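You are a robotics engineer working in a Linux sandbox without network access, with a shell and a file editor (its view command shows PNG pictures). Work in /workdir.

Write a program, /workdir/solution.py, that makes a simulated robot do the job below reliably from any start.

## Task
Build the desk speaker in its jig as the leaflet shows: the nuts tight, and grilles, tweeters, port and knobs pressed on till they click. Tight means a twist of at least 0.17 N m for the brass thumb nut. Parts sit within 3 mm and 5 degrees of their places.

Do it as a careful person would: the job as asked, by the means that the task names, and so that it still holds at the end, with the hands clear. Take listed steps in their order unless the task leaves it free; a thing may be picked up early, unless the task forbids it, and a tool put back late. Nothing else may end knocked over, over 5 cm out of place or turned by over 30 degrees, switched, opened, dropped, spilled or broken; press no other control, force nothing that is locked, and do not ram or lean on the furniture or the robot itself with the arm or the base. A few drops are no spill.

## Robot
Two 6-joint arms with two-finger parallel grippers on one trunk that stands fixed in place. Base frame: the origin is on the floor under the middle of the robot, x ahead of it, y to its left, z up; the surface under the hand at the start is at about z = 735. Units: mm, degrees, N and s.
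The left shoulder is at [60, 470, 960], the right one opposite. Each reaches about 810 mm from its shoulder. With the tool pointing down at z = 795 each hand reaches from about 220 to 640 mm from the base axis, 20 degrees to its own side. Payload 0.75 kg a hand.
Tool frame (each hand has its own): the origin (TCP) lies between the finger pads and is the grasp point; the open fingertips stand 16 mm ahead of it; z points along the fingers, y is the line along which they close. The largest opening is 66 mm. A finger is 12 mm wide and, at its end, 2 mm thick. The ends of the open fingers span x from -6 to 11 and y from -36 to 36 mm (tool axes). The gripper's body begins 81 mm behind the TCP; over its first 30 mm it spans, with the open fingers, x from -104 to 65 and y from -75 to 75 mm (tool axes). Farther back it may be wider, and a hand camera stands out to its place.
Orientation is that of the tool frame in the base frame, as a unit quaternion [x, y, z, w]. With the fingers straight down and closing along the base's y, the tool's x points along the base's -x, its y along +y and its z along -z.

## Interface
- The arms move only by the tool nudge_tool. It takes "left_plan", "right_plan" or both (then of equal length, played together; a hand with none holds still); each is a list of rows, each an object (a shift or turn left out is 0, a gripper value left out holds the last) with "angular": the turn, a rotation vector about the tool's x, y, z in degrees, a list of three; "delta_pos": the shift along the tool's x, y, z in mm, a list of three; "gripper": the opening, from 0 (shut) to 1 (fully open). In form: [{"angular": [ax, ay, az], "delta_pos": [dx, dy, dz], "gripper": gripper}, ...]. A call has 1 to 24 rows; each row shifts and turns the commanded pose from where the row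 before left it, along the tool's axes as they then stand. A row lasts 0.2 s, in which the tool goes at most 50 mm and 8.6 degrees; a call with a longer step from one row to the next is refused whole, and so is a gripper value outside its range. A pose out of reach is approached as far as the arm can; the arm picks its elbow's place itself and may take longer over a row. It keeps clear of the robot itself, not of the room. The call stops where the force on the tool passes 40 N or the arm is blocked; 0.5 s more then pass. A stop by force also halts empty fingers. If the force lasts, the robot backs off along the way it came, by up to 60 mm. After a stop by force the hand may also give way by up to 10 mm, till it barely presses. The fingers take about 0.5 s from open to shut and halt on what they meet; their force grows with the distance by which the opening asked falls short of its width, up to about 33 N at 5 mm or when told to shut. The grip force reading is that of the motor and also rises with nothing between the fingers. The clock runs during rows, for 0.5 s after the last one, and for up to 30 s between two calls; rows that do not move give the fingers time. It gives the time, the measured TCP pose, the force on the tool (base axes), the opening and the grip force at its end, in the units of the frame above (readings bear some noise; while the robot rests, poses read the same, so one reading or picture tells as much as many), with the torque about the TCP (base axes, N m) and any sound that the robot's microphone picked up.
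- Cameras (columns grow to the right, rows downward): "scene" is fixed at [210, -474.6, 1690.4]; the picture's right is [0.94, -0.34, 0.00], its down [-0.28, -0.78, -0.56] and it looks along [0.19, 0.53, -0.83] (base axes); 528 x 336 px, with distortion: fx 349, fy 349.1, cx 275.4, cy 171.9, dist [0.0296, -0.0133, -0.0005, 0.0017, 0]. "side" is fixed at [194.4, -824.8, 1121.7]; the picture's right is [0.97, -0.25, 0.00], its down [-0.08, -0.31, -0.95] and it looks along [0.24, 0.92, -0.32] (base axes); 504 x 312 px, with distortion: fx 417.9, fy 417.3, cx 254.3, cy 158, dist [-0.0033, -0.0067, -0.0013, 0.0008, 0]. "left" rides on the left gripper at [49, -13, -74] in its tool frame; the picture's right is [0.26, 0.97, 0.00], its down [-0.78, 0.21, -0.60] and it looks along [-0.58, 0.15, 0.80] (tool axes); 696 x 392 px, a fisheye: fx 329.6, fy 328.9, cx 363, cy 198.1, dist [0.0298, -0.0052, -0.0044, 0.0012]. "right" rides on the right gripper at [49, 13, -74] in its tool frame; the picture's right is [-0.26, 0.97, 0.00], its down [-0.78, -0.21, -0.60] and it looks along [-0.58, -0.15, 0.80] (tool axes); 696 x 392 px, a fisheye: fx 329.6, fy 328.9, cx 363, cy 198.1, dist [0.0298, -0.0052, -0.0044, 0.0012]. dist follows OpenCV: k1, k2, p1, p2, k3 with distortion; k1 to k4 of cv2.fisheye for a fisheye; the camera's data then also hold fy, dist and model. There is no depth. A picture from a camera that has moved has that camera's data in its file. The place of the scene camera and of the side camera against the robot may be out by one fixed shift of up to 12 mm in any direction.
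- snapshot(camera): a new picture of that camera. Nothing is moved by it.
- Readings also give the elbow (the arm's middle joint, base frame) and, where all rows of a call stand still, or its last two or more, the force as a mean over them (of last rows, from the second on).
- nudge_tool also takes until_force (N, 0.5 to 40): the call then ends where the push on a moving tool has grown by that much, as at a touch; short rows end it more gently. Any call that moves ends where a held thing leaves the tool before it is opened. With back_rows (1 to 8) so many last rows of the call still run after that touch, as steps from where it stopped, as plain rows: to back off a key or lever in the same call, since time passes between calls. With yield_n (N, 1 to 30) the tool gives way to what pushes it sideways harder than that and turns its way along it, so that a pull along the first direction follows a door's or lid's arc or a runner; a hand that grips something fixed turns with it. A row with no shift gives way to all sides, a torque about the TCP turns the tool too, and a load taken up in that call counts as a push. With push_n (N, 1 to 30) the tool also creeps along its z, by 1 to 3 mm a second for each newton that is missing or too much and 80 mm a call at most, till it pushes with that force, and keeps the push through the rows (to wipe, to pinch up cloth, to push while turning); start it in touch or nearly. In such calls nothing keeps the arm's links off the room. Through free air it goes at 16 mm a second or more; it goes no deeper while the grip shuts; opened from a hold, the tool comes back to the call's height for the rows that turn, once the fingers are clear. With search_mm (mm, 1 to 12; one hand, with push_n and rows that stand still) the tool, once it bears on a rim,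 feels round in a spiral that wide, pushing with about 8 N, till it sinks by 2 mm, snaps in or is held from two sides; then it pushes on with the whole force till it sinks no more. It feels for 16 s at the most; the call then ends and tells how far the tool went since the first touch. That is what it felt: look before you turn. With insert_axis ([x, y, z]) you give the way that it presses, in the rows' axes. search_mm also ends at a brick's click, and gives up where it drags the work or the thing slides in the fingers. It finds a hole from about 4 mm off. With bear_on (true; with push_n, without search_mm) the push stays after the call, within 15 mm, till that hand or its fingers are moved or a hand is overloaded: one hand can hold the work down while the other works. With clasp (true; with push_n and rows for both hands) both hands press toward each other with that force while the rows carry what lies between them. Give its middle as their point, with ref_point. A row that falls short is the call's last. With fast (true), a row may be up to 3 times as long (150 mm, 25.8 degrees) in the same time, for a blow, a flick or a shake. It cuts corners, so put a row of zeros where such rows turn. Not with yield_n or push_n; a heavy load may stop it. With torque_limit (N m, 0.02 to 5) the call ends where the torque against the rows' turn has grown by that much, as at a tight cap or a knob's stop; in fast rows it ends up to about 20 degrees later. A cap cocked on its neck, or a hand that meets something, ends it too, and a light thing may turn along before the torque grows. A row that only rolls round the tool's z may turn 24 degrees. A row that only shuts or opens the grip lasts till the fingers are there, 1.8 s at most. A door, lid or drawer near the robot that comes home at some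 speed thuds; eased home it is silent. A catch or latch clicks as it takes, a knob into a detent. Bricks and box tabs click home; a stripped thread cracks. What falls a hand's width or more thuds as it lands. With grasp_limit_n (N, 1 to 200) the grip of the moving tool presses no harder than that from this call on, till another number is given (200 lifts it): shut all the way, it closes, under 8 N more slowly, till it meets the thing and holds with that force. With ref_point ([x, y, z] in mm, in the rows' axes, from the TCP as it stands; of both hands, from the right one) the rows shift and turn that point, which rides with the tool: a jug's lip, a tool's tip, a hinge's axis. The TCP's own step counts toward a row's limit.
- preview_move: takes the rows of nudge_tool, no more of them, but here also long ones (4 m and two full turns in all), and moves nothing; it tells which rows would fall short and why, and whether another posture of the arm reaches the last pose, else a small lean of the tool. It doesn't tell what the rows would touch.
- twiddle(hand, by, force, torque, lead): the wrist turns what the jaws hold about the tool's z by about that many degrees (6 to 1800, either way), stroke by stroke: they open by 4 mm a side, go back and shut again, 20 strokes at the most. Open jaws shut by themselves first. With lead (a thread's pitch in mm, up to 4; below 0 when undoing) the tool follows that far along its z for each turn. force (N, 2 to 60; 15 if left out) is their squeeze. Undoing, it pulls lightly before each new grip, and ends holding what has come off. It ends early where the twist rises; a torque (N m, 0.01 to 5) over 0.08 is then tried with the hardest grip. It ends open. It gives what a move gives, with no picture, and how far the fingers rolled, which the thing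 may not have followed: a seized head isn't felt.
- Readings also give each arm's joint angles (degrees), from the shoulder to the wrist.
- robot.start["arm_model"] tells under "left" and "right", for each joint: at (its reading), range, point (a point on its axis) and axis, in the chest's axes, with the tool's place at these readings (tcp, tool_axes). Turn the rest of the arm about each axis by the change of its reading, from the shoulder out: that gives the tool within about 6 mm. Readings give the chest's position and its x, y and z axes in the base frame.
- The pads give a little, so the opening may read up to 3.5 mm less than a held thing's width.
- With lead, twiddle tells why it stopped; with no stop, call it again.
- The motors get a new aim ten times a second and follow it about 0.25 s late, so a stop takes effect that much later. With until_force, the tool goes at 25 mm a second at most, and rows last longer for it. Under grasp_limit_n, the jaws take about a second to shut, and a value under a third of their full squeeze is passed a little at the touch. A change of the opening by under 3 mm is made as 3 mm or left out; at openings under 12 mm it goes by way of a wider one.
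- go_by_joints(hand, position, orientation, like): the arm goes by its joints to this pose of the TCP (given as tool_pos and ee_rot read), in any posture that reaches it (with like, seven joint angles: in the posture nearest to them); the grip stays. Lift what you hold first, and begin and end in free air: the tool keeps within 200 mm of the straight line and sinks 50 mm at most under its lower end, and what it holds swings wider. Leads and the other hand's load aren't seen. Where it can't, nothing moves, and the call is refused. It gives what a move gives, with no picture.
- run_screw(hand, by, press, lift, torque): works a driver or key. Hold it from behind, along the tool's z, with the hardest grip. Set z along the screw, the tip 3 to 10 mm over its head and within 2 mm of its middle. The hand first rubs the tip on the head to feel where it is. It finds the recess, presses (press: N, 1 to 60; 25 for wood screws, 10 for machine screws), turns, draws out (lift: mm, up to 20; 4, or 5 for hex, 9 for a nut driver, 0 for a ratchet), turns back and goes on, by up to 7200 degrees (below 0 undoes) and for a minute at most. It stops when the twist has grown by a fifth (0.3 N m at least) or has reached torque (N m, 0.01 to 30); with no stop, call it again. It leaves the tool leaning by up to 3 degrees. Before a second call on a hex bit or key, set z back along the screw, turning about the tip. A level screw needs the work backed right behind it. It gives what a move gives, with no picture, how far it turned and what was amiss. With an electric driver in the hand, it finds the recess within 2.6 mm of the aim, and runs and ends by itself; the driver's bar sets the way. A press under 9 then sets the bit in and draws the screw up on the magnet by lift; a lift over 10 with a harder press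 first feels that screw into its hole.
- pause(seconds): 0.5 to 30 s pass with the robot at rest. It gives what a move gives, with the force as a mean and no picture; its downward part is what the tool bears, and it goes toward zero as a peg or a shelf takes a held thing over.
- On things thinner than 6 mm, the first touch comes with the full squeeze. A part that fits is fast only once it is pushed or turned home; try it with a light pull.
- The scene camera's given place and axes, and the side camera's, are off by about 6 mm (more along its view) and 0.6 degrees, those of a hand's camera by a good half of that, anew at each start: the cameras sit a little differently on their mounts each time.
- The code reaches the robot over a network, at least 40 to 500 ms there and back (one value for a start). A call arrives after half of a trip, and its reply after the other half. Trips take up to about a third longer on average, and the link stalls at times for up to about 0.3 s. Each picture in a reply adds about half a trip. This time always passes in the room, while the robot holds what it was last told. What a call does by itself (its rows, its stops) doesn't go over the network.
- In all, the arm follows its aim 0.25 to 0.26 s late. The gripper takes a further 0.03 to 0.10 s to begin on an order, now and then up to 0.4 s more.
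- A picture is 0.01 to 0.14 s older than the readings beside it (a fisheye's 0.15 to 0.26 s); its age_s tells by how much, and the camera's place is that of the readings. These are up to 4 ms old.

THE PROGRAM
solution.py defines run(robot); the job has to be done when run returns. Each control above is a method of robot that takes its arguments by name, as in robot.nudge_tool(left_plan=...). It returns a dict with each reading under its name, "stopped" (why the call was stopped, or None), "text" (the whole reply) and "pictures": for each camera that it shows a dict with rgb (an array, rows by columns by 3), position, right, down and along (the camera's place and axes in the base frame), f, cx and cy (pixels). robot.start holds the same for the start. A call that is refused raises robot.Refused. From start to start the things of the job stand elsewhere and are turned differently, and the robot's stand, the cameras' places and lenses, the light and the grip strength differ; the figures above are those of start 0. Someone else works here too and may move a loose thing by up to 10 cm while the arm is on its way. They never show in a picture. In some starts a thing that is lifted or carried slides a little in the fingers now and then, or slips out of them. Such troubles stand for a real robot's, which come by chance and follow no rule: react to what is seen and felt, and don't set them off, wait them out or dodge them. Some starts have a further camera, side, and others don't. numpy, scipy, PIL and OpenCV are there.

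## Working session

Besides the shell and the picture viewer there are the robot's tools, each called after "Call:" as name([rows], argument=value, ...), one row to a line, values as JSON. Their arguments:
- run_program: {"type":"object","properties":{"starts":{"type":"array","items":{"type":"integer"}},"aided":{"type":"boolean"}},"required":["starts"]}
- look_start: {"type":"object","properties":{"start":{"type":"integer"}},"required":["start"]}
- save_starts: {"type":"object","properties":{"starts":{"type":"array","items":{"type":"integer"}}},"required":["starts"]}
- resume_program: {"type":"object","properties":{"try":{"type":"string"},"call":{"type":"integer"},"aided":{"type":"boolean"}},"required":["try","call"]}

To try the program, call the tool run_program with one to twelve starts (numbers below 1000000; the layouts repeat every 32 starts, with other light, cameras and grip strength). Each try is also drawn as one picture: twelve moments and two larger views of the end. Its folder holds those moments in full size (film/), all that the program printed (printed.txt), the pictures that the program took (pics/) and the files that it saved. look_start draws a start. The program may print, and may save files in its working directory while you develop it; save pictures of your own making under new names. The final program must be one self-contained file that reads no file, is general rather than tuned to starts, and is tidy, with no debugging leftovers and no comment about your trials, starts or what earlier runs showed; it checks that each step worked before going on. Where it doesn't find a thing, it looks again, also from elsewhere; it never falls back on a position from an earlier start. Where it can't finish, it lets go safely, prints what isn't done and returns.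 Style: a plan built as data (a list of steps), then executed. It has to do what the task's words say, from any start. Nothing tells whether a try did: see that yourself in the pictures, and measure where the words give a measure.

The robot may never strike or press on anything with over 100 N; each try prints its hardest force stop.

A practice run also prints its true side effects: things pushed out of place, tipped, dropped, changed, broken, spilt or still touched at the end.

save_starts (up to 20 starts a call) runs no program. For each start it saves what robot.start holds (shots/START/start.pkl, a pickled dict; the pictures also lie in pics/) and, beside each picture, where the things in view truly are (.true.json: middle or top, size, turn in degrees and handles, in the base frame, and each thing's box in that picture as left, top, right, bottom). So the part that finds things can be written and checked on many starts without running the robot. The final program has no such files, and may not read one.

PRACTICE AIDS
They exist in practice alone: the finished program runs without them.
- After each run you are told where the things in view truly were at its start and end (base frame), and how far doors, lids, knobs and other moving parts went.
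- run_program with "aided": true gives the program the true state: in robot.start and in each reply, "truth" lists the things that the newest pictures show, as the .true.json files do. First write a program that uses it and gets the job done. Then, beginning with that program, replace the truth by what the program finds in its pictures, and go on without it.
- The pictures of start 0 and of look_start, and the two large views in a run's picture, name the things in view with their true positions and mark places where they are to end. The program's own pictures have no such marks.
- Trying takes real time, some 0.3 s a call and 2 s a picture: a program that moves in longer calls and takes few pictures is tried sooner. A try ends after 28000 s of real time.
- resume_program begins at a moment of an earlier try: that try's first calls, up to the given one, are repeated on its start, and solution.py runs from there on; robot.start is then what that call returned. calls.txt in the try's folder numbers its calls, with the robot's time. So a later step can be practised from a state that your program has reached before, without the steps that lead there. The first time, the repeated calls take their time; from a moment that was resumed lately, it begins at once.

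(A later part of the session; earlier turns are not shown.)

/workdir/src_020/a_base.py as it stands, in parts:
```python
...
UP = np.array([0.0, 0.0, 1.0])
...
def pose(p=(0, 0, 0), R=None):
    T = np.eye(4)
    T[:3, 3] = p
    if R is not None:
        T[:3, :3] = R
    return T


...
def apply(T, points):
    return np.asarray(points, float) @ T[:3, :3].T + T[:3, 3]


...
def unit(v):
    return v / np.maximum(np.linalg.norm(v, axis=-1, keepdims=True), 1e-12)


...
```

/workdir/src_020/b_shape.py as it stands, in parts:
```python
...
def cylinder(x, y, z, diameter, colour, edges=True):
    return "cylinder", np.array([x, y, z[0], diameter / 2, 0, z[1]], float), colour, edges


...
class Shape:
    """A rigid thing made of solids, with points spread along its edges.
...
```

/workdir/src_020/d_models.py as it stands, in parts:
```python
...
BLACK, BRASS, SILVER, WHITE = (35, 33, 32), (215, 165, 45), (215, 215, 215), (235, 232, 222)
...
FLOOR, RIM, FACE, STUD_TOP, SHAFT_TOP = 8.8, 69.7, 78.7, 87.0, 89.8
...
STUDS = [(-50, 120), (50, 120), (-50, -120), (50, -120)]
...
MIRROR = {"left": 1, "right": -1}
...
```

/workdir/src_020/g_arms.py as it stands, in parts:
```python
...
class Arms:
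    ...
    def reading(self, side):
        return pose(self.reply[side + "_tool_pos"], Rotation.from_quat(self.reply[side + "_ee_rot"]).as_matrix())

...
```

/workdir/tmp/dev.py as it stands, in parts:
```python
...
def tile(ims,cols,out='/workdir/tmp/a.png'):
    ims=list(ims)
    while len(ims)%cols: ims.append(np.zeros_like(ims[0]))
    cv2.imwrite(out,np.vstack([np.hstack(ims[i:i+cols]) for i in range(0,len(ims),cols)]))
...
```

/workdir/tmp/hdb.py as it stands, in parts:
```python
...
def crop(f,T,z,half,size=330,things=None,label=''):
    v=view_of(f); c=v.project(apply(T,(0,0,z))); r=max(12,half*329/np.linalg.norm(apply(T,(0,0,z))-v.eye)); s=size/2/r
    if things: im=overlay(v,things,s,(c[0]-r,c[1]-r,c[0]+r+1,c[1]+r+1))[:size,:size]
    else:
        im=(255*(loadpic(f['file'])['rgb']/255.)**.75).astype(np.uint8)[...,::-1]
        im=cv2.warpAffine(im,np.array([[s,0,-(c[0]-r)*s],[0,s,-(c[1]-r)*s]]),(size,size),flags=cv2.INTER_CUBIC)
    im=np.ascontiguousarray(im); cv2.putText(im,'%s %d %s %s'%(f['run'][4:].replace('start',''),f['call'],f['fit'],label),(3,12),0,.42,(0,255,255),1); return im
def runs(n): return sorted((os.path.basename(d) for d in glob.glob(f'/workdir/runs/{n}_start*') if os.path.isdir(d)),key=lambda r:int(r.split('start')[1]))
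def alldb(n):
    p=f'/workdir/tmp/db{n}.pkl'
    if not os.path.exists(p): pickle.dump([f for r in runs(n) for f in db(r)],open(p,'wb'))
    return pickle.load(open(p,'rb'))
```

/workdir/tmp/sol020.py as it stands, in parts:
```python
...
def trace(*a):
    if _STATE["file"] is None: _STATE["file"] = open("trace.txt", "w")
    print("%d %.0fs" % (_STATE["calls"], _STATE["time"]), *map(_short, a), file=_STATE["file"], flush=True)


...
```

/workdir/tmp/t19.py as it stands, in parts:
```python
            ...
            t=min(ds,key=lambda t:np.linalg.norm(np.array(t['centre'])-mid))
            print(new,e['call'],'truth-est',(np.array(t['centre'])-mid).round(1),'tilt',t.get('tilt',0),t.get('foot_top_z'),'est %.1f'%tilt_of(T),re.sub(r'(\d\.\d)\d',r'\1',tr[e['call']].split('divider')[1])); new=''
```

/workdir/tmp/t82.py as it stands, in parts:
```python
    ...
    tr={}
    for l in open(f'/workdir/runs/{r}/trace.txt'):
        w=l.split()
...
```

View /workdir/tmp/a.png

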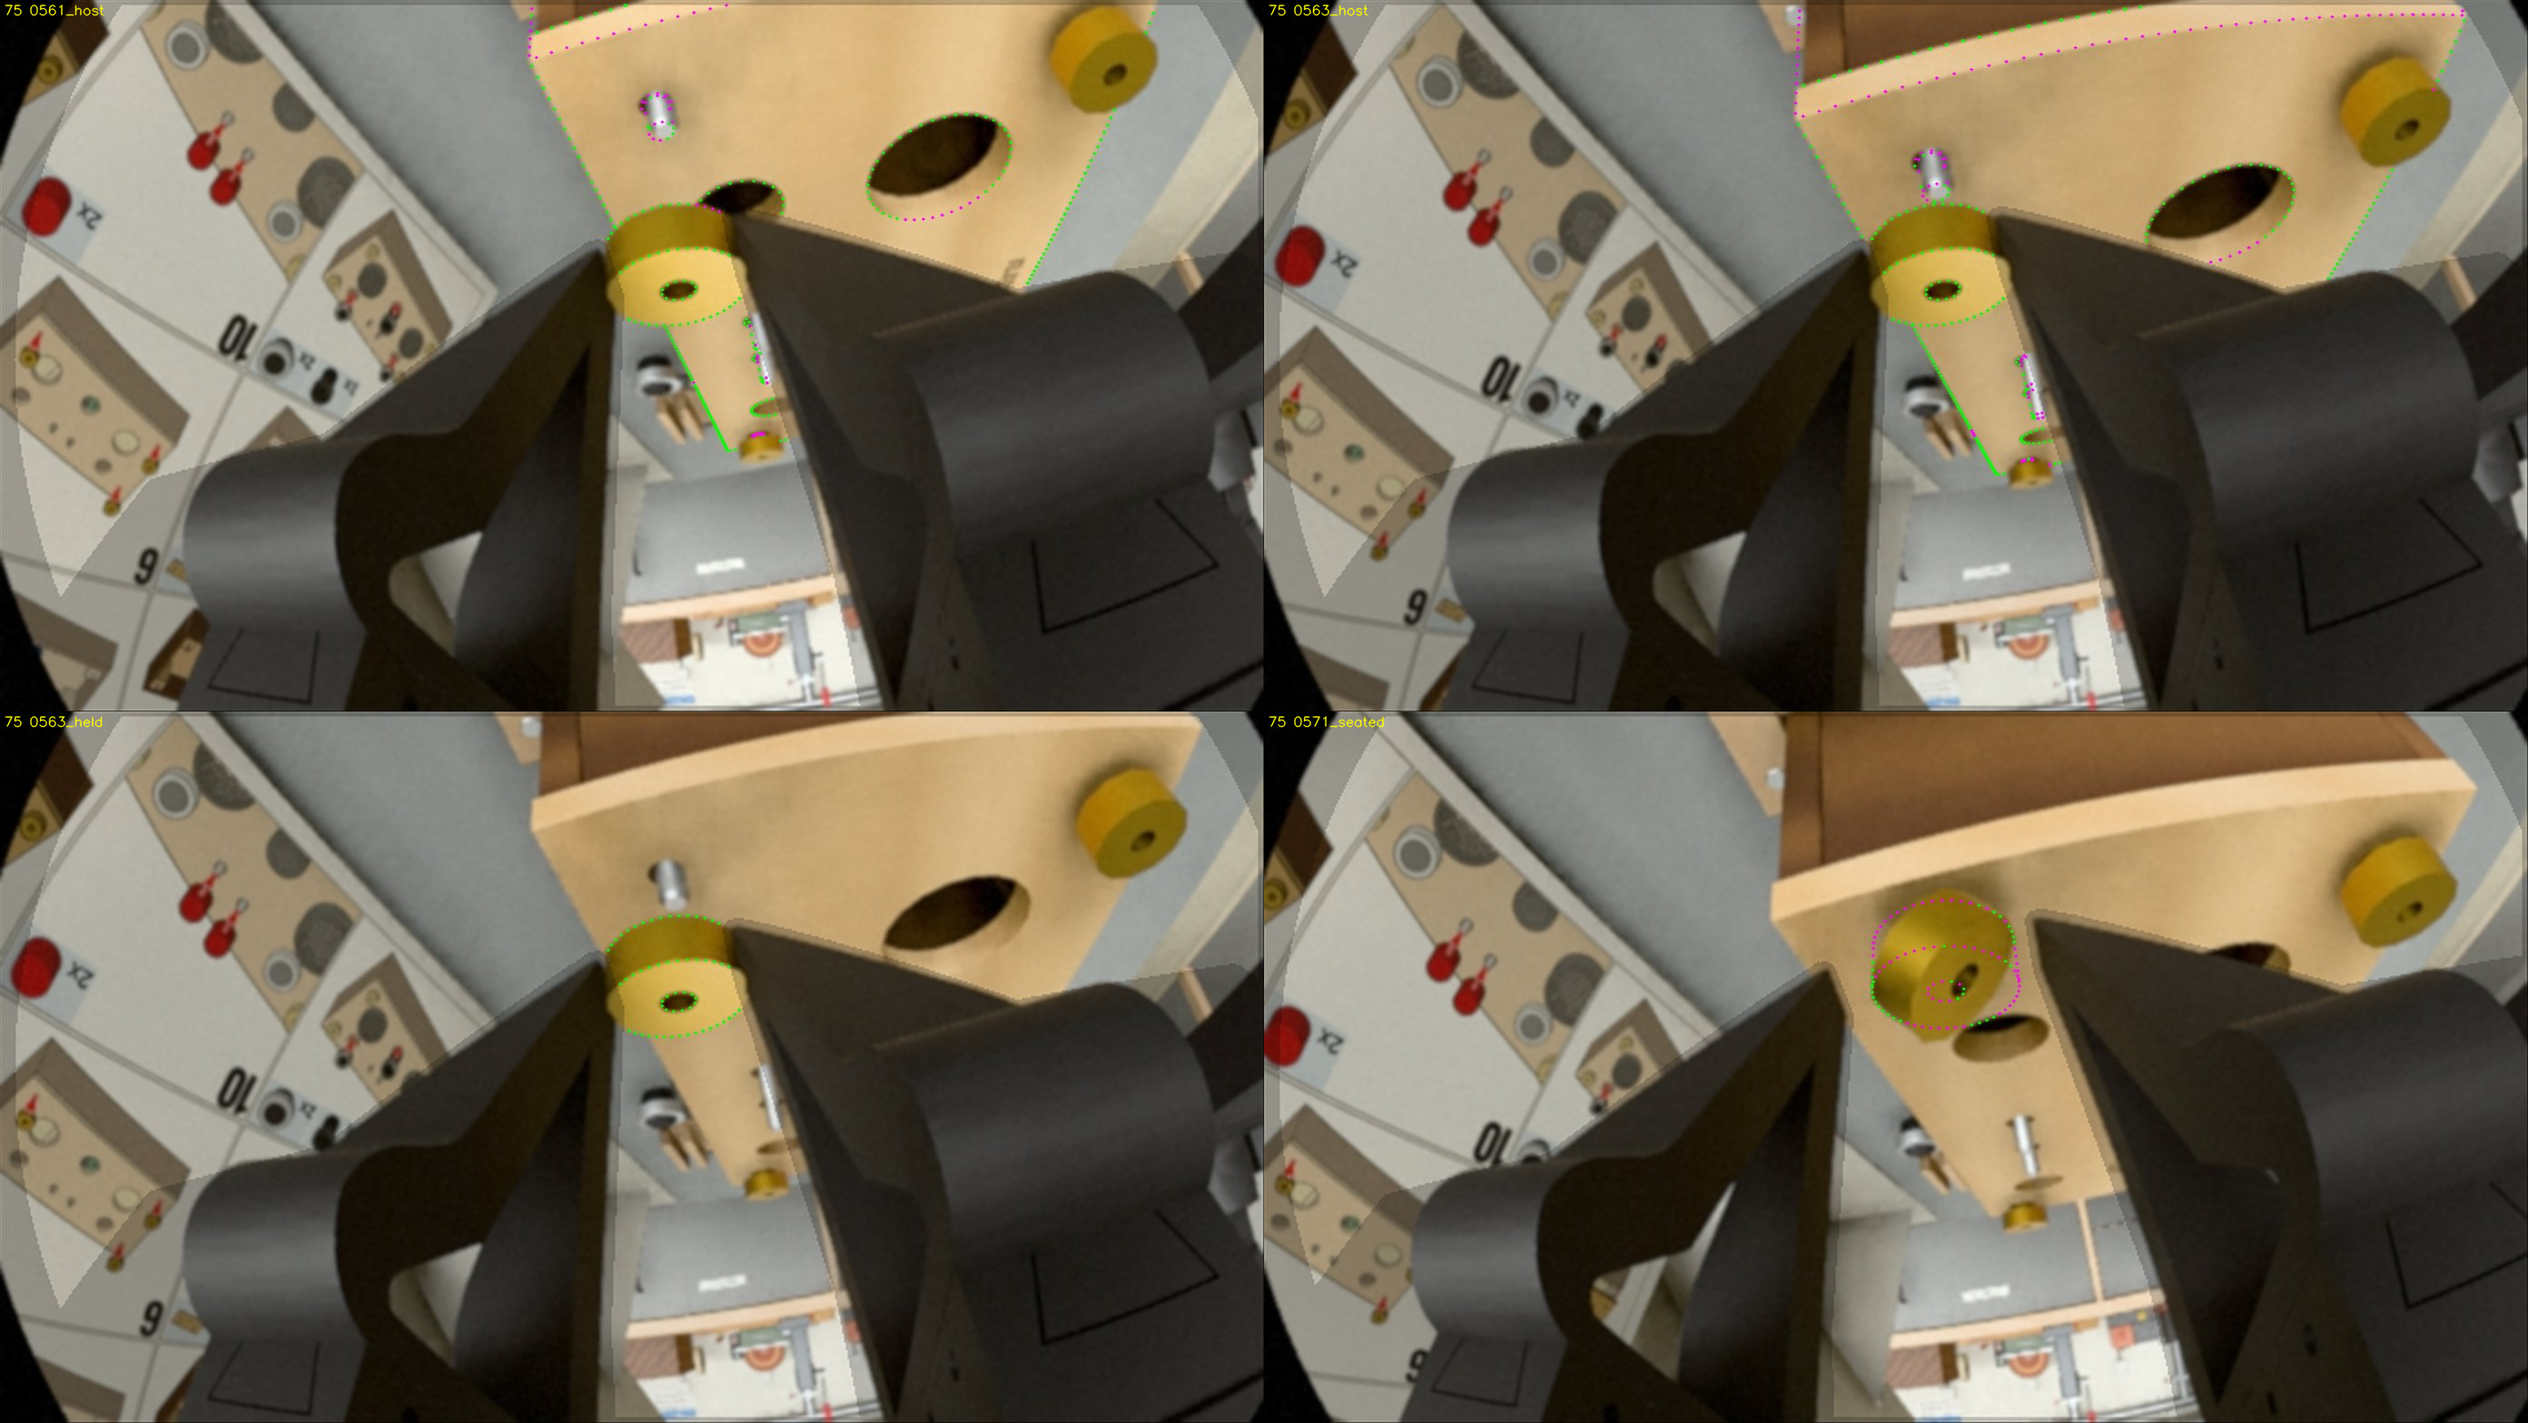

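```bash
cd /workdir/tmp; cat dev.py | head -60; cat devtail.py | head -70; cat ../src/b_shape*
```

```text
import sys,glob,pickle,json,time
for f in sorted(glob.glob('/workdir/src/[a-z]_*.py')): exec(compile(open(f).read(),f,'exec'))
np.set_printoptions(suppress=True,precision=2,linewidth=200)
def loadpic(f):
    p=json.load(open(f.replace('.png','.json')))
    p={k:(np.array(v) if isinstance(v,list) else v) for k,v in p.items()}
    p['rgb']=cv2.imread(f)[...,::-1].copy(); return p
def campose(p): return pose(p['position'],Rotation.from_matrix(np.array([p['right'],p['down'],p['along']]).T).as_matrix())
def overlay(view,things,s=2,box=None,others=(),gamma=.8,rgb=None):
    im=view.image if rgb is None else rgb
    im=(255*(np.clip(im,0,255)/255.)**gamma*np.where(view.free,1,.8)[...,None]).astype(np.uint8)[...,::-1]
    x0,y0,x1,y1=box or (0,0,*view.size)
    z=cv2.warpAffine(im,np.array([[s,0,-x0*s],[0,s,-y0*s]],float),(int((x1-x0)*s),int((y1-y0)*s)),flags=cv2.INTER_CUBIC)
    for i,(sh,T) in enumerate(things):
        rows,st=sh.seen(view,T,[t for j,t in enumerate(things) if j!=i]+list(others),most=5000)
        if not len(rows): continue
        px,n=view.normals(apply(T,rows[:,:3]),rows[:,3:6]@T[:3,:3].T); off,m=view.edge_offsets(px,n,st,2)
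        for p,o,k in zip(px,off,m): cv2.circle(z,tuple(np.rint((p-[x0,y0])*s*16).astype(int)),14,(0,255,0) if abs(o)<1 and k>.02 else (255,0,255),-1,cv2.LINE_AA,4)
    return z
def tile(ims,cols,out='/workdir/tmp/a.png'):
    ims=list(ims)
    while len(ims)%cols: ims.append(np.zeros_like(ims[0]))
    cv2.imwrite(out,np.vstack([np.hstack(ims[i:i+cols]) for i in range(0,len(ims),cols)]))
def trace(*a): print(*[np.round(x,2) if isinstance(x,(float,np.ndarray)) else x for x in a])
NAMES={'amplifier':'control amplifier','battery':'battery pack','divider':'ply divider','pad':'damping pad','baffle':'front baffle','nut':'brass thumb nut','driver':'full range driver','grille':'driver grille','tweeter':'small tweeter'}
def trace_fit(*a): pass


# ---- development only ----
import pickle as _pickle, traceback as _traceback, time as _time
np.set_printoptions(suppress=True, precision=2, linewidth=250)
_LOG, _STATE = [], {"calls": 0, "time": 0.0, "file": None}


def _short(x):
    if isinstance(x, (float, np.floating)): return "%.2f" % x
    if isinstance(x, np.ndarray): return "[" + " ".join("%.1f" % v if abs(v) >= 10 else "%.2f" % v for v in x.ravel()) + "]"
    if isinstance(x, tuple): return "(" + " ".join(map(_short, x)) + ")"
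    return str(x)


def trace(*a):
    if _STATE["file"] is None: _STATE["file"] = open("trace.txt", "w")
    print("%d %.0fs" % (_STATE["calls"], _STATE["time"]), *map(_short, a), file=_STATE["file"], flush=True)


def trace_fit(tag, view, things, others=()):
    im = (255 * (np.clip(view.image, 0, 255) / 255.) ** .8 * np.where(view.free, 1, .8)[..., None]).astype(np.uint8)[..., ::-1]
    z = cv2.warpAffine(im, np.array([[2, 0, 0], [0, 2, 0]], float), (1392, 784), flags=cv2.INTER_CUBIC)
    for sh, T in things:
        rows, st = sh.seen(view, T, [o for o in others if o[1] is not T], most=5000)
        if not len(rows): continue
        px, n = view.normals(apply(T, rows[:, :3]), rows[:, 3:6] @ T[:3, :3].T); off, m = view.edge_offsets(px, n, st, 2)
        for p, o, k in zip(px, off, m):
            cv2.circle(z, tuple(np.rint(p * 32).astype(int)), 18, (0, 255, 0) if abs(o) < 1 and k > .02 else (255, 0, 255), -1, cv2.LINE_AA, 4)
    cv2.imwrite("o%04d_%s.jpg" % (_STATE["calls"], tag), z, [cv2.IMWRITE_JPEG_QUALITY, 85])
    _LOG.append(dict(fit=tag, call=_STATE["calls"], side=view.side, q=view.q, cam=view.T, tool=view.tool, poses=[T for _, T in things]))


class _Proxy:
    def __init__(self, robot):
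        self._robot, self.start, self.Refused = robot, robot.start, robot.Refused
        _LOG.append(dict(start=self._slim(robot.start)))

    @staticmethod
    def _slim(r):
        r = dict(r)
        if r.get("pictures"): r["pictures"] = {c: {k: v for k, v in p.items() if k != "rgb"} for c, p in r["pictures"].items()}
        return r

    def __getattr__(self, name):
        def call(**kw):
            _STATE["calls"] += 1
            if _STATE["time"] > _STATE.get("limit", 2750): raise RuntimeError("time limit")
            try: r = getattr(self._robot, name)(**kw)
            except self.Refused as e:
                trace("REFUSED", name, str(e)[:200]); _LOG.append(dict(name=name, kw=kw, refused=str(e))); raise
            _STATE["time"] = r.get("time", _STATE["time"])
            _LOG.append(dict(name=name, kw=kw, reply=self._slim(r)))
            odd = [l for l in r["text"].split("\n") if l and not (l.startswith(("left_", "right_", "chest", "time", "stops so far")) or "joints allow" in l)]
            if name != "snapshot" and (odd or r.get("stopped")): trace("SAID", name, r.get("stopped"), " | ".join(odd)[:420])
            return r
        return call


_FULL = list(PLAN)


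def _variant_short():
    _STATE["limit"] = 900


def _variant_drop():
    _STATE["limit"], _STATE["drop"] = 1000, True



# ---------------------------------------------------------------------------------------------
# Shapes: coloured boxes and upright cylinders
# ---------------------------------------------------------------------------------------------

SIDE_SHADE = 0.55


def box(x, y, z, colour, edges=True):
    return "box", np.array([sorted(x), sorted(y), sorted(z)], float).T.ravel(), colour, edges


def cylinder(x, y, z, diameter, colour, edges=True):
    return "cylinder", np.array([x, y, z[0], diameter / 2, 0, z[1]], float), colour, edges


def spot(x, y, z, diameter, colour):
    """A hole or a round patch in a top face."""
    return cylinder(x, y, (z, z + 0.02), diameter, colour)


def span(middle, size):
    return middle - size / 2, middle + size / 2


class Shape:
    """A rigid thing made of solids, with points spread along its edges.

    plain: it looks so like its surroundings that the light decides which side of an edge is the brighter."""

    ROUNDING = 0.0

    def __init__(self, solids, spacing=3.0, plain=False):
        solids = sorted(solids, key=lambda solid: solid[0])
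        self.solids = solids
        self.boxes = np.array([s[1] for s in solids if s[0] == "box"]).reshape(-1, 6)
        self.cylinders = np.array([s[1] for s in solids if s[0] == "cylinder"]).reshape(-1, 6)
        self.colours = np.array([s[2] for s in solids], float)
        self.spacing, self.plain = spacing, plain
        rows = [np.c_[points, tangents, np.full(len(points), i)]
                for i, (kind, size, _, edges) in enumerate(solids) if edges
                for points, tangents in (self._box_edges if kind == "box" else self._rims)(size)]
        self.rigid_edges = np.vstack(rows + [np.zeros((0, 7))])
        ends = np.vstack([self.boxes[:, :3], self.boxes[:, 3:]] + [
            [[x - r, y - r, z0], [x + r, y + r, z1]] for x, y, z0, r, _, z1 in self.cylinders])
        self.low, self.high = ends.min(0), ends.max(0)

    def _spread(self, start, end):
        count = max(1, int(np.linalg.norm(end - start) / self.spacing))
        along = (np.arange(count) + 0.5)[:, None] / count
        return start + along * (end - start), np.tile(unit(end - start), (count, 1))

    def _box_edges(self, size):
        for axis in range(3):
            for a in (0, 3):
                for b in (0, 3):
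                    i, j = (axis + 1) % 3, (axis + 2) % 3
                    start = size[:3].copy()
                    start[i], start[j] = size[i + a], size[j + b]
                    end = start.copy()
                    end[axis] = size[axis + 3]
                    if end[axis] - start[axis] > 1.0:
                        yield self._spread(start, end)

    def _rims(self, size):
        x, y, z0, radius, _, z1 = size
        angle = np.linspace(0, 2 * np.pi, max(10, int(2 * np.pi * radius / self.spacing)), False)
        c, s = np.cos(angle), np.sin(angle)
        for z in (z1, z0) if z1 - z0 > 0.5 else (z1,):
            yield np.c_[x + radius * c, y + radius * s, z + 0 * c], np.c_[-s, c, 0 * c]

    def edges(self, eye):
        """Rows of point, tangent and solid, with the cylinders' outlines as seen from the eye."""
        rows = [self.rigid_edges]
        for i, (x, y, z0, radius, _, z1) in enumerate(self.cylinders, len(self.boxes)):
            away = np.hypot(eye[0] - x, eye[1] - y)
            if self.solids[i][3] and z1 - z0 > 2 and away > radius * 1.2:
                for side in (-1, 1):
                    a = np.arctan2(eye[1] - y, eye[0] - x) + side * np.arccos(radius / away)
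                    foot = np.array([x + radius * np.cos(a), y + radius * np.sin(a), z0])
                    points, tangents = self._spread(foot, foot + (z1 - z0) * UP)
                    rows.append(np.c_[points, tangents, np.full(len(points), i)])
        return np.vstack(rows)

    def cast(self, eye, rays):
        """How far each ray goes till it meets the shape, and the colour there."""
        reach = np.full(len(rays), np.inf)
        colour = np.zeros((len(rays), 3))
        inverse = 1 / np.where(np.abs(rays) < 1e-9, 1e-9, rays)
        a, b = (self.low - eye) * inverse, (self.high - eye) * inverse
        near = np.flatnonzero(np.minimum(a, b).max(1) <= np.maximum(a, b).min(1))
        if not len(near):
            return reach, colour
        rays, inverse = rays[near], inverse[near]

        def slab(table, axis):
            a = np.outer(inverse[:, axis], table[:, axis] - eye[axis])
            b = np.outer(inverse[:, axis], table[:, axis + 3] - eye[axis])
            return np.minimum(a, b), np.maximum(a, b)

        (x0, x1), (y0, y1) = slab(self.boxes, 0), slab(self.boxes, 1)
        offset = self.cylinders[:, :2] - eye[:2]
        flat = np.maximum((rays[:, :2] ** 2).sum(1), 1e-12)[:, None]
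        middle = rays[:, :2] @ offset.T / flat
        half = middle ** 2 - ((offset ** 2).sum(1) - self.cylinders[:, 3] ** 2) / flat
        half = np.where(half > 0, np.sqrt(np.abs(half)), -1.0)
        side_in = np.hstack([np.maximum(x0, y0), middle - half])
        side_out = np.hstack([np.minimum(x1, y1), middle + half])
        top_in, top_out = slab(np.vstack([self.boxes, self.cylinders]), 2)
        enter = np.maximum(side_in, top_in)
        enter[(enter > np.minimum(side_out, top_out)) | (enter < 0)] = np.inf
        first = np.arange(len(rays)), enter.argmin(1)
        reach[near] = enter[first]
        shade = np.where(top_in[first] > side_in[first], 1.0, SIDE_SHADE)
        colour[near] = self.colours[first[1]] * shade[:, None]
        return reach, colour

    def seen(self, view, T, others=(), most=500):
        """The edge points in sight, with the colour step that is expected across each: zero for any."""
        rows = self.edges(apply(inv(T), view.eye))
        rows = rows[view.shows(view.project(apply(T, rows[:, :3])))]
        if len(rows) > 4 * most:
            rows = rows[np.linspace(0, len(rows) - 1, 4 * most).astype(int)]
        points = apply(T, rows[:, :3])
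        pixels, normals = view.normals(points, rows[:, 3:6] @ T[:3, :3].T)
        probes = (1.3 + 1.6 * self.ROUNDING) * normals
        rays = view.rays(np.vstack([pixels, pixels - probes, pixels + probes]))
        reach, colour, _ = cast_scene([(self, T), *others], view.eye, rays)
        reach, colour = reach.reshape(3, -1), colour.reshape(3, -1, 3)
        step = colour[2] - colour[1]
        contrast = np.linalg.norm(step, axis=1) / (np.linalg.norm(colour[1] + colour[2], axis=1) + 1)
        in_front = reach[0] > np.linalg.norm(points - view.eye, axis=1) - 0.3 - self.ROUNDING
        seen = in_front & (self.plain | (contrast > 0.06))
        step[self.plain & (contrast < 0.36)] = 0
        return rows[seen], unit(step[seen])


class Cushion(Shape):
    """A box with rounded edges."""

    ROUNDING = 2.5

    def __init__(self, length, width, height, colour):
        super().__init__([box(span(0, length), span(0, width), (0, height), colour)])
        inner = np.array([self.low + self.ROUNDING, self.high - self.ROUNDING])
        self.core = Shape([box(*inner.T, colour)], 2.0).rigid_edges

    def edges(self, eye):
        """The outline lies where the sight grazes the rounding, a crease half way round it."""
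        points, tangents = self.core[:, :3], self.core[:, 3:6]
        corner = np.sign(points - (self.low + self.high) / 2) * (1 - np.abs(tangents))
        faces_in_sight = ((eye - points) * corner > self.ROUNDING).sum(1)
        outward = unit(np.cross(eye - points, tangents))
        outward *= np.sign((outward * corner).sum(1))[:, None]
        outward[faces_in_sight == 2] = unit(corner[faces_in_sight == 2])
        return np.c_[points + self.ROUNDING * outward, self.core[:, 3:]][faces_in_sight > 0]


class Toppled(Shape):
    """A round shape that has tipped over about its y axis, so that the light falls on its dark sides."""

    LIT_BLACK = (90, 90, 90)

    def __init__(self, shape, tilt):
        self.standing = Shape([(kind, size, self.LIT_BLACK if 30 < max(colour) < 60 else colour, edges or size[2] == 0)
                               for kind, size, colour, edges in shape.solids], shape.spacing)
        self.P = self.resting(tilt)
        edges = self._placed(self.standing.rigid_edges)
        super().__init__([box(*np.array([edges.min(0), edges.max(0)]).T[:3], (0, 0, 0))], plain=True)
        self.rigid_edges = edges

    def resting(self, tilt):
        """The standing shape's pose when it touches the ground at a tilt, with its middle over the origin."""
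        T = pose(R=rot_y(tilt)) @ pose(-self.standing.high[2] / 2 * UP)
        corners = [(radius, 0, z) for _, _, z0, radius, _, z1 in self.standing.cylinders for z in (z0, z1)]
        return lifted(T, -apply(T, corners)[:, 2].min())

    def _placed(self, rows):
        return np.c_[apply(self.P, rows[:, :3]), rows[:, 3:6] @ self.P[:3, :3].T, rows[:, 6]]

    def edges(self, eye):
        return self._placed(self.standing.edges(apply(inv(self.P), eye)))

    def cast(self, eye, rays):
        return self.standing.cast(apply(inv(self.P), eye), rays @ self.P[:3, :3])


def cast_scene(things, eye, rays):
    """Casts rays against (shape, pose) pairs and the table: their reach, colour and thing."""
    reach = np.where(rays[:, 2] < 0, (TABLE - 0.5 - eye[2]) / np.minimum(rays[:, 2], -1e-9), 1e5)
    colour = np.tile(np.array(GREY, float), (len(rays), 1))
    which = np.full(len(rays), -1)
    for i, (shape, T) in enumerate(things):
        far, seen = shape.cast(apply(inv(T), eye), rays @ T[:3, :3])
        nearer = far < reach + (30 if i == 0 else 0) * (which < 0)
        reach[nearer], colour[nearer], which[nearer] = far[nearer], seen[nearer], i
    return reach, colour, which
```

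```bash
cd /workdir/tmp; cat > n1.py <<'E'
"""nut-vs-stud vision error: database"""
from hdb import *
OUT=[]
for n in sys.argv[1:]:
    D=alldb(n)
    for r in runs(n):
        L=[e for e in pickle.load(open(f'/workdir/runs/{r}/log.pkl','rb')) if 'name' in e]
        F=[f for f in D if f['run']==r]
        for i,f in enumerate(F):
            if not(f['fit']=='held' and f.get('name')=='nut' and f['leg'][2]=='screw_on' and f['true']): continue
            if i+1>=len(F) or F[i+1]['fit']!='host' or F[i+1]['call']!=f['call']: continue
            h=F[i+1]; C=h['poses'][0]; N=f['poses'][0]
            studs=apply(C,np.array([(x,y,FACE) for x,y in STUDS])); k=np.argmin(np.linalg.norm(studs-N[:3,3],axis=1)); S=studs[k]
            t=np.array(f['true']['centre'],float)
            # the same stud's nut later on, when screwed down
            later=[]
            for e in L[f['call']:f['call']+60]:
                for q in e.get('reply',{}).get('truth',[]):
                    if 'nut' in q['name'] and np.linalg.norm(np.array(q['centre'][:2])-t[:2])<12 and 820<=q['centre'][2]<=826 and q['tilt']<3: later.append(q['centre'][:2])
            if len(later)<8 or np.linalg.norm(S-N[:3,3])>45: continue
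            OUT.append(dict(held=f,host=h,k=k,S=S,true=t,stud=np.mean(later[:25],0),spread=np.std(later[:25],0)))
pickle.dump(OUT,open('nuts.pkl','wb')); print(len(OUT))
E
ls db0*.pkl; time python n1.py 018 019 020
cat > n2.py <<'E'
from hdb import *
O=pickle.load(open('nuts.pkl','rb')); E=[]
for o in O:
    f=o['held']; N=f['poses'][0]; mid=apply(N,(0,0,6.1)); rel=mid-o['S']; true=o['true']-np.r_[o['stud'],813.5]
    e=rel-true; d=unit(mid-f['cam'][:3,3]); a=unit(np.cross(UP,d)); u=np.cross(d,a); fl=unit(d*(1,1,0))
    E.append([f['leg'][4],MIRROR[f['side']],rel[2],e@d,e@a,e@u,e@fl,e[2],np.degrees(np.arccos(-d[2])),o['k'],int(f['run'].split('start')[1])])
E=np.array(E)
for a,b in((0,1),(1,17),(17,50)):
  for m in (1,-1):
    q=E[(E[:,0]>=a)&(E[:,0]<b)&(E[:,1]==m)]; print('pitch',a,b,'side',m,len(q),'depth,aside,up,level,z mean',q[:,3:9].mean(0),'sd',q[:,3:8].std(0))
for lo,hi in((0,24),(24,60)):
    q=E[(E[:,2]>=lo)&(E[:,2]<hi)]; print('height',lo,hi,len(q),q[:,3:8].mean(0),q[:,3:8].std(0))
E
python n2.py
```

```text
db016.pkl
db017.pkl
db018.pkl
db019.pkl
228
pitch 0 1 side 1 63 depth,aside,up,level,z mean [ 0.61  0.14  1.17  1.31  0.02 28.67] sd [1.04 0.88 0.87 1.12 0.76]
pitch 0 1 side -1 53 depth,aside,up,level,z mean [-1.29  1.3   0.7  -0.    1.46 28.79] sd [5.58 1.83 2.77 1.11 6.13]
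pitch 1 17 side 1 35 depth,aside,up,level,z mean [ 0.69  0.43  0.62  0.94 -0.13 39.82] sd [1.6  0.62 0.68 1.08 1.35]
pitch 1 17 side -1 14 depth,aside,up,level,z mean [-0.33  0.51 -0.5  -0.6  -0.1  43.17] sd [0.6  0.83 1.05 0.85 0.86]
pitch 17 50 side 1 19 depth,aside,up,level,z mean [ 0.98  0.53  0.33  0.96 -0.38 49.96] sd [1.6  1.02 0.7  1.26 1.2 ]
pitch 17 50 side -1 44 depth,aside,up,level,z mean [-0.06 -0.1  -0.   -0.04  0.05 56.38] sd [1.06 0.83 0.58 0.99 0.68]
height 0 24 116 [ 0.39  0.34  0.42  0.57 -0.11] [1.29 1.   0.92 1.26 0.96]
height 24 60 112 [-0.36  0.59  0.74  0.51  0.72] [4.04 1.46 2.03 1.27 4.33]
real	0m7.631s
user	0m7.659s
sys	0m0.127s
```

```bash
cd /workdir/tmp; cat > n3.py <<'E'
from hdb import *
O=pickle.load(open('nuts.pkl','rb'))
STUD=Shape([cylinder(0,0,(0,8.3),5,SILVER)],1.0,plain=True)
ims=[]
for o in O[3::9][:24]:
    h=o['host']; C=h['poses'][0]; T=pose(o['S'],C[:3,:3])
    ims.append(crop(h,T,4,13,300,[(STUD,T)],'p%d'%o['held']['leg'][4]))
tile(ims,6)
E
python n3.py
```

```text
(no output)
```

View /workdir/tmp/a.png

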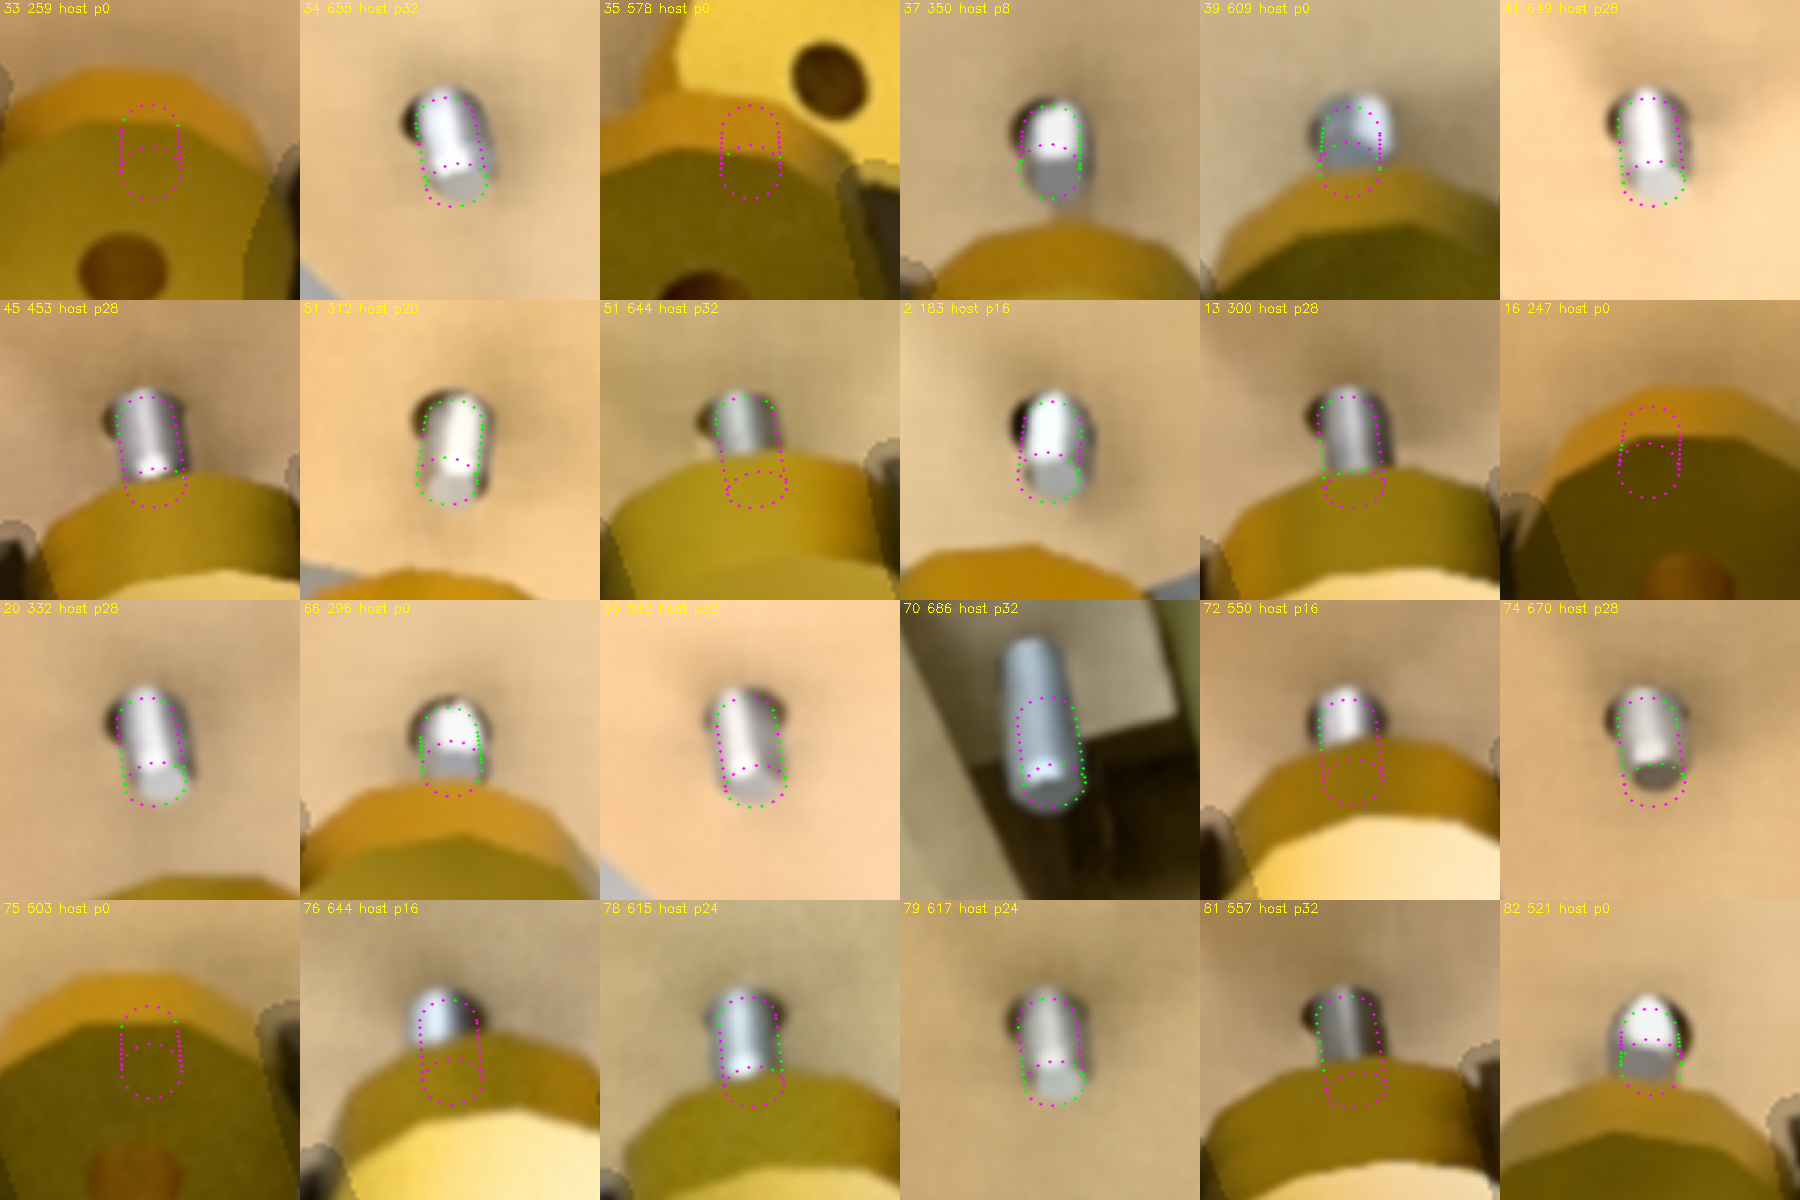

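```bash
cd /workdir/tmp; cat > nt.py <<'E'
"""nt.py run from to : the nearest nut's truth with the trace, call by call"""
import sys,pickle,re,numpy as np
r=sys.argv[1]; a,b=int(sys.argv[2]),int(sys.argv[3])
L=[e for e in pickle.load(open(f'/workdir/runs/{r}/log.pkl','rb')) if 'name' in e]
tr={}; side='left'
for l in open(f'/workdir/runs/{r}/trace.txt'):
    w=l.split()
    if w and w[0].isdigit():
        if w[2]=='LEG' and int(w[0])<=a: side=w[6]
        if w[2] not in('host','strays','CHECK'): tr.setdefault(int(w[0]),[]).append(re.sub(r'(\d\.\d)\d',r'\1',' '.join(w[2:]))[:60])
for k in range(a,b+1):
    R=L[k-1].get('reply',{}); p=np.array(R.get(side+'_tool_pos',[0,0,0]))
    N=sorted((t for t in R.get('truth',[]) if 'nut' in t['name']),key=lambda t:np.linalg.norm(np.array(t['centre'])-p))[:1]
    print(k,L[k-1]['name'][:4],p.round().astype(int),'w%.0f'%R.get(side+'_width',0),*[(*t['centre'],t['yaw'],t['tilt']) for t in N],'|'.join(tr.get(k,[])))
E
python nt.py 020_start74 481 507; python nt.py 020_start74 672 684; python nt.py 020_start85 670 690
```

```text
481 snap [0 0 0] w0 (389.0, -246.0, 741.0, -3.0, 0) held nut 0.8 53 [2.1 0.0 0.4 0.0 -0.0 -0.0] 0.8 [2.2 0.0 0.3|line up [-3.9 -2.0 -14.5 -0.0 0.2 0.2]
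482 nudg [528 190 857] w24 (528.0, 200.0, 835.0, -60.0, 0) 
483 snap [0 0 0] w0 (389.0, -246.0, 741.0, -3.0, 0) held nut 0.8 56 [-0.0 0.0 0.0 -0.0 -0.0 0.0] 0.8 [-0.0 0.0 0|line up [-0.7 -2.0 0.9 0.3 0.2 0.1]
484 nudg [527 187 852] w24 (526.0, 197.0, 831.0, -60.0, 0) settle [-0.5 -0.4 -1.8 0.1 0.0 -0.2]
485 nudg [528 188 855] w24 (528.0, 197.0, 833.0, -60.0, 0) settle [0.7 -0.3 0.3 -0.2 0.1 0.0]
486 nudg [528 188 855] w24 (527.0, 197.0, 833.0, -60.0, 0) settle [0.3 -0.2 0.2 0.0 -0.0 -0.1]
487 nudg [526 188 850] w24 (525.0, 198.0, 828.0, -60.0, 1) feed 6.5 [-1.5 0.8 6.3 0.1 0.2 -0.0]
488 nudg [528 186 849] w23 (528.0, 196.0, 828.0, -52.0, 5) feed 3.0 [0.9 -1.4 5.6 -0.2 -0.2 -0.1]|dropped [0.9 -1.4 5.6 -0.2 -0.2 -0.1] 23.0
489 nudg [525 187 849] w23 (525.0, 197.0, 828.0, -52.0, 5) lean [-2.5 -1.0 5.5 -0.8 0.5 0.3]
490 nudg [525 181 843] w23 (525.0, 191.0, 823.0, -52.0, 14) scrub 0 -7.6 1.1 -0.8 [-1.0 0.8 -0.0]
491 nudg [521 189 843] w23 (520.0, 199.0, 824.0, -51.0, 14) scrub 1.5 -3.4 -6.5 -0.3 [-1.2 1.9 0.5]
492 nudg [524 182 843] w23 (524.0, 192.0, 823.0, -52.0, 15) scrub 0 -7.0 0.3 -0.8 [-0.9 0.9 -0.5]
493 nudg [518 186 841] w23 (517.0, 196.0, 822.0, -51.0, 15) scrub -1.5 -7.3 -7.7 -1.9 [-1.1 2.1 0.4]
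494 nudg [525 181 844] w23 (525.0, 191.0, 824.0, -51.0, 14) scrub -3 -7.0 1.3 0.2 [-1.0 0.5 -0.3]
495 nudg [521 187 843] w23 (520.0, 197.0, 823.0, -51.0, 13) scrub -1 -5.0 -5.4 -0.6 [-1.2 1.6 0.5]
496 nudg [523 184 842] w23 (523.0, 194.0, 823.0, -50.0, 14) scrub 1 -6.2 -1.7 -0.9 [-0.6 1.4 -0.0]
497 nudg [522 210 832] w23 (523.0, 209.0, 825.0, 129.0, 15) stroke 0.1 0.0 [2.2 19.3 -0.1] 22.6|centred [-2.1 11.5]
498 nudg [519 194 847] w36 (509.0, 200.0, 820.0, 141.0, 0) 
499 snap [0 0 0] w0 (389.0, -246.0, 741.0, -3.0, 0) seated nut 0.2 17 0.1 [0.4 0.7 0.2 1.8 -2.4 0.0]
500 nudg [513 199 841] w0 (496.0, 205.0, 820.0, 124.0, 0) SAID nudge_tool stopped in row 8 (left hand): the held thing|stroke 6.2 -0.0 [-0.1 1.9 -2.2] 0.0|centred [-2.1 11.5]
501 nudg [512 199 841] w36 (495.0, 203.0, 820.0, 119.0, 0) 
502 nudg [515 197 870] w36 (495.0, 203.0, 820.0, 119.0, 0) 
503 go_b [515 197 872] w36 (495.0, 203.0, 820.0, 119.0, 0) 
504 nudg [519 194 867] w36 (495.0, 203.0, 820.0, 119.0, 0) 
505 nudg [522 195 850] w36 (496.0, 204.0, 822.0, 120.0, 13) 
506 snap [0 0 0] w0 (389.0, -246.0, 741.0, -3.0, 0) seated nut 0.2 18 0.1 [-0.8 1.9 0.0 0.5 0.9 0.0]
507 nudg [521 196 866] w32 (495.0, 203.0, 820.0, 120.0, 0) LOST nut it has fallen off its stud
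672 snap [0 0 0] w0 (429.0, -41.0, 820.0, 119.0, 0) held nut 0.8 54 [0.0 0.0 -0.0 0.0 0.0 -0.0] 0.9 [0.1 0.0 -0.|line up [-0.4 0.4 1.4 -0.0 -0.1 -0.1]
673 nudg [531 -51 850] w23 (531.0, -41.0, 832.0, -19.0, 2) settle [0.2 -0.4 1.6 -0.1 -0.0 0.2]
674 nudg [532 -50 847] w23 (532.0, -40.0, 829.0, -19.0, 1) feed 7.9 [1.4 0.6 8.9 0.1 -0.3 0.1]
675 nudg [533 -50 846] w23 (532.0, -40.0, 828.0, -19.0, 1) feed 4.4 [1.7 0.9 8.5 0.2 -0.3 0.0]|dropped [1.7 0.9 8.5 0.2 -0.3 0.0] 23.0
676 nudg [531 -53 844] w23 (531.0, -42.0, 828.0, -21.0, 4) lean [0.0 -2.8 5.9 -0.8 -0.4 0.3]
677 nudg [534 -51 841] w0 (525.0, -22.0, 820.0, 72.0, 0) SAID nudge_tool stopped in row 3 (right hand): the held thin|centred [0.0 0.0]
678 nudg [534 -51 840] w36 (525.0, -22.0, 820.0, 72.0, 0) 
679 nudg [538 -48 879] w36 (525.0, -22.0, 820.0, 72.0, 0) 
680 go_b [538 -48 878] w36 (525.0, -22.0, 820.0, 72.0, 0) 
681 nudg [532 -45 864] w36 (525.0, -22.0, 820.0, 72.0, 0) 
682 nudg [531 -44 845] w36 (525.0, -22.0, 820.0, 72.0, 0) 
683 snap [0 0 0] w0 (430.0, -41.0, 820.0, 119.0, 0) seated nut 0.7 58 0.5 [-5.6 14.9 -3.9 -0.7 0.5 -0.0]
684 nudg [531 -45 860] w30 (525.0, -22.0, 820.0, 72.0, 0) LOST nut it has fallen off its stud
670 nudg [ 529 -189  840] w24 (530.0, -190.0, 832.0, 107.0, 180) settle [-0.8 0.2 -1.7 -0.1 0.2 0.1]
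671 nudg [ 530 -188  842] w24 (532.0, -190.0, 834.0, 107.0, 180) settle [0.5 0.8 0.3 -0.0 -0.1 -0.1]
672 nudg [ 530 -188  842] w24 (532.0, -190.0, 833.0, 107.0, 180) settle [0.2 0.5 0.1 -0.0 -0.1 -0.0]
673 nudg [ 529 -190  842] w24 (531.0, -191.0, 833.0, 107.0, 180) settle [-0.6 -0.5 -0.2 -0.1 -0.0 -0.0]
674 nudg [ 529 -189  836] w24 (530.0, -190.0, 828.0, 107.0, 180) feed 6.0 [-0.9 0.0 5.2 -0.0 0.2 -0.0]
675 nudg [ 529 -190  832] w24 (530.0, -191.0, 824.0, 107.0, 177) feed 3.0 [-1.1 -0.6 1.3 -0.1 0.2 -0.0]|dropped [-1.1 -0.6 1.3 -0.1 0.2 -0.0] 24.4
676 nudg [ 529 -189  829] w24 (530.0, -190.0, 821.0, 107.0, 178) lean [-0.5 -0.2 -1.8 -0.1 0.1 -0.0]
677 nudg [ 530 -188  829] w24 (532.0, -190.0, 821.0, 107.0, 178) scrub 0 0.1 0.7 -1.8 [-0.1 0.2 -0.0]
678 nudg [ 527 -190  830] w25 (529.0, -191.0, 821.0, 109.0, 178) scrub 1.5 0.1 -3.0 -1.3 [-0.1 0.2 -0.0]
679 nudg [ 529 -194  829] w24 (529.0, -190.0, 821.0, -128.0, 179) stroke -0.8 0.0 [-0.5 1.7 -0.6] 24.4|centred [-0.5 0.8]
680 nudg [ 526 -189  837] w35 (529.0, -190.0, 820.0, -128.0, 180) 
681 snap [0 0 0] w0 (430.0, 50.0, 820.0, 100.0, 0) seated nut 0.8 79 0.5 [-0.7 0.5 -6.6 -0.5 -0.0 0.0]
682 nudg [ 526 -189  838] w23 (529.0, -192.0, 820.0, -143.0, 180) 
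683 nudg [ 526 -189  838] w12 (530.0, -192.0, 821.0, -144.0, 179) SAID nudge_tool stopped in row 1 (right hand): the held thin|centred [-0.5 0.8]
684 nudg [ 526 -189  838] w35 (530.0, -191.0, 820.0, -144.0, 180) 
685 nudg [ 528 -187  870] w35 (530.0, -191.0, 820.0, -144.0, 180) 
686 go_b [ 528 -187  869] w35 (530.0, -191.0, 820.0, -144.0, 180) 
687 nudg [ 526 -189  853] w35 (530.0, -191.0, 820.0, -144.0, 180) 
688 nudg [ 526 -190  832] w35 (530.0, -191.0, 820.0, -144.0, 180) 
689 snap [0 0 0] w0 (430.0, 50.0, 820.0, 100.0, 0) seated nut 0.7 72 0.4 [-0.2 -0.2 -2.2 -0.3 0.2 -0.0]
690 nudg [ 525 -189  830] w23 (529.0, -191.0, 820.0, -143.0, 180) 
```

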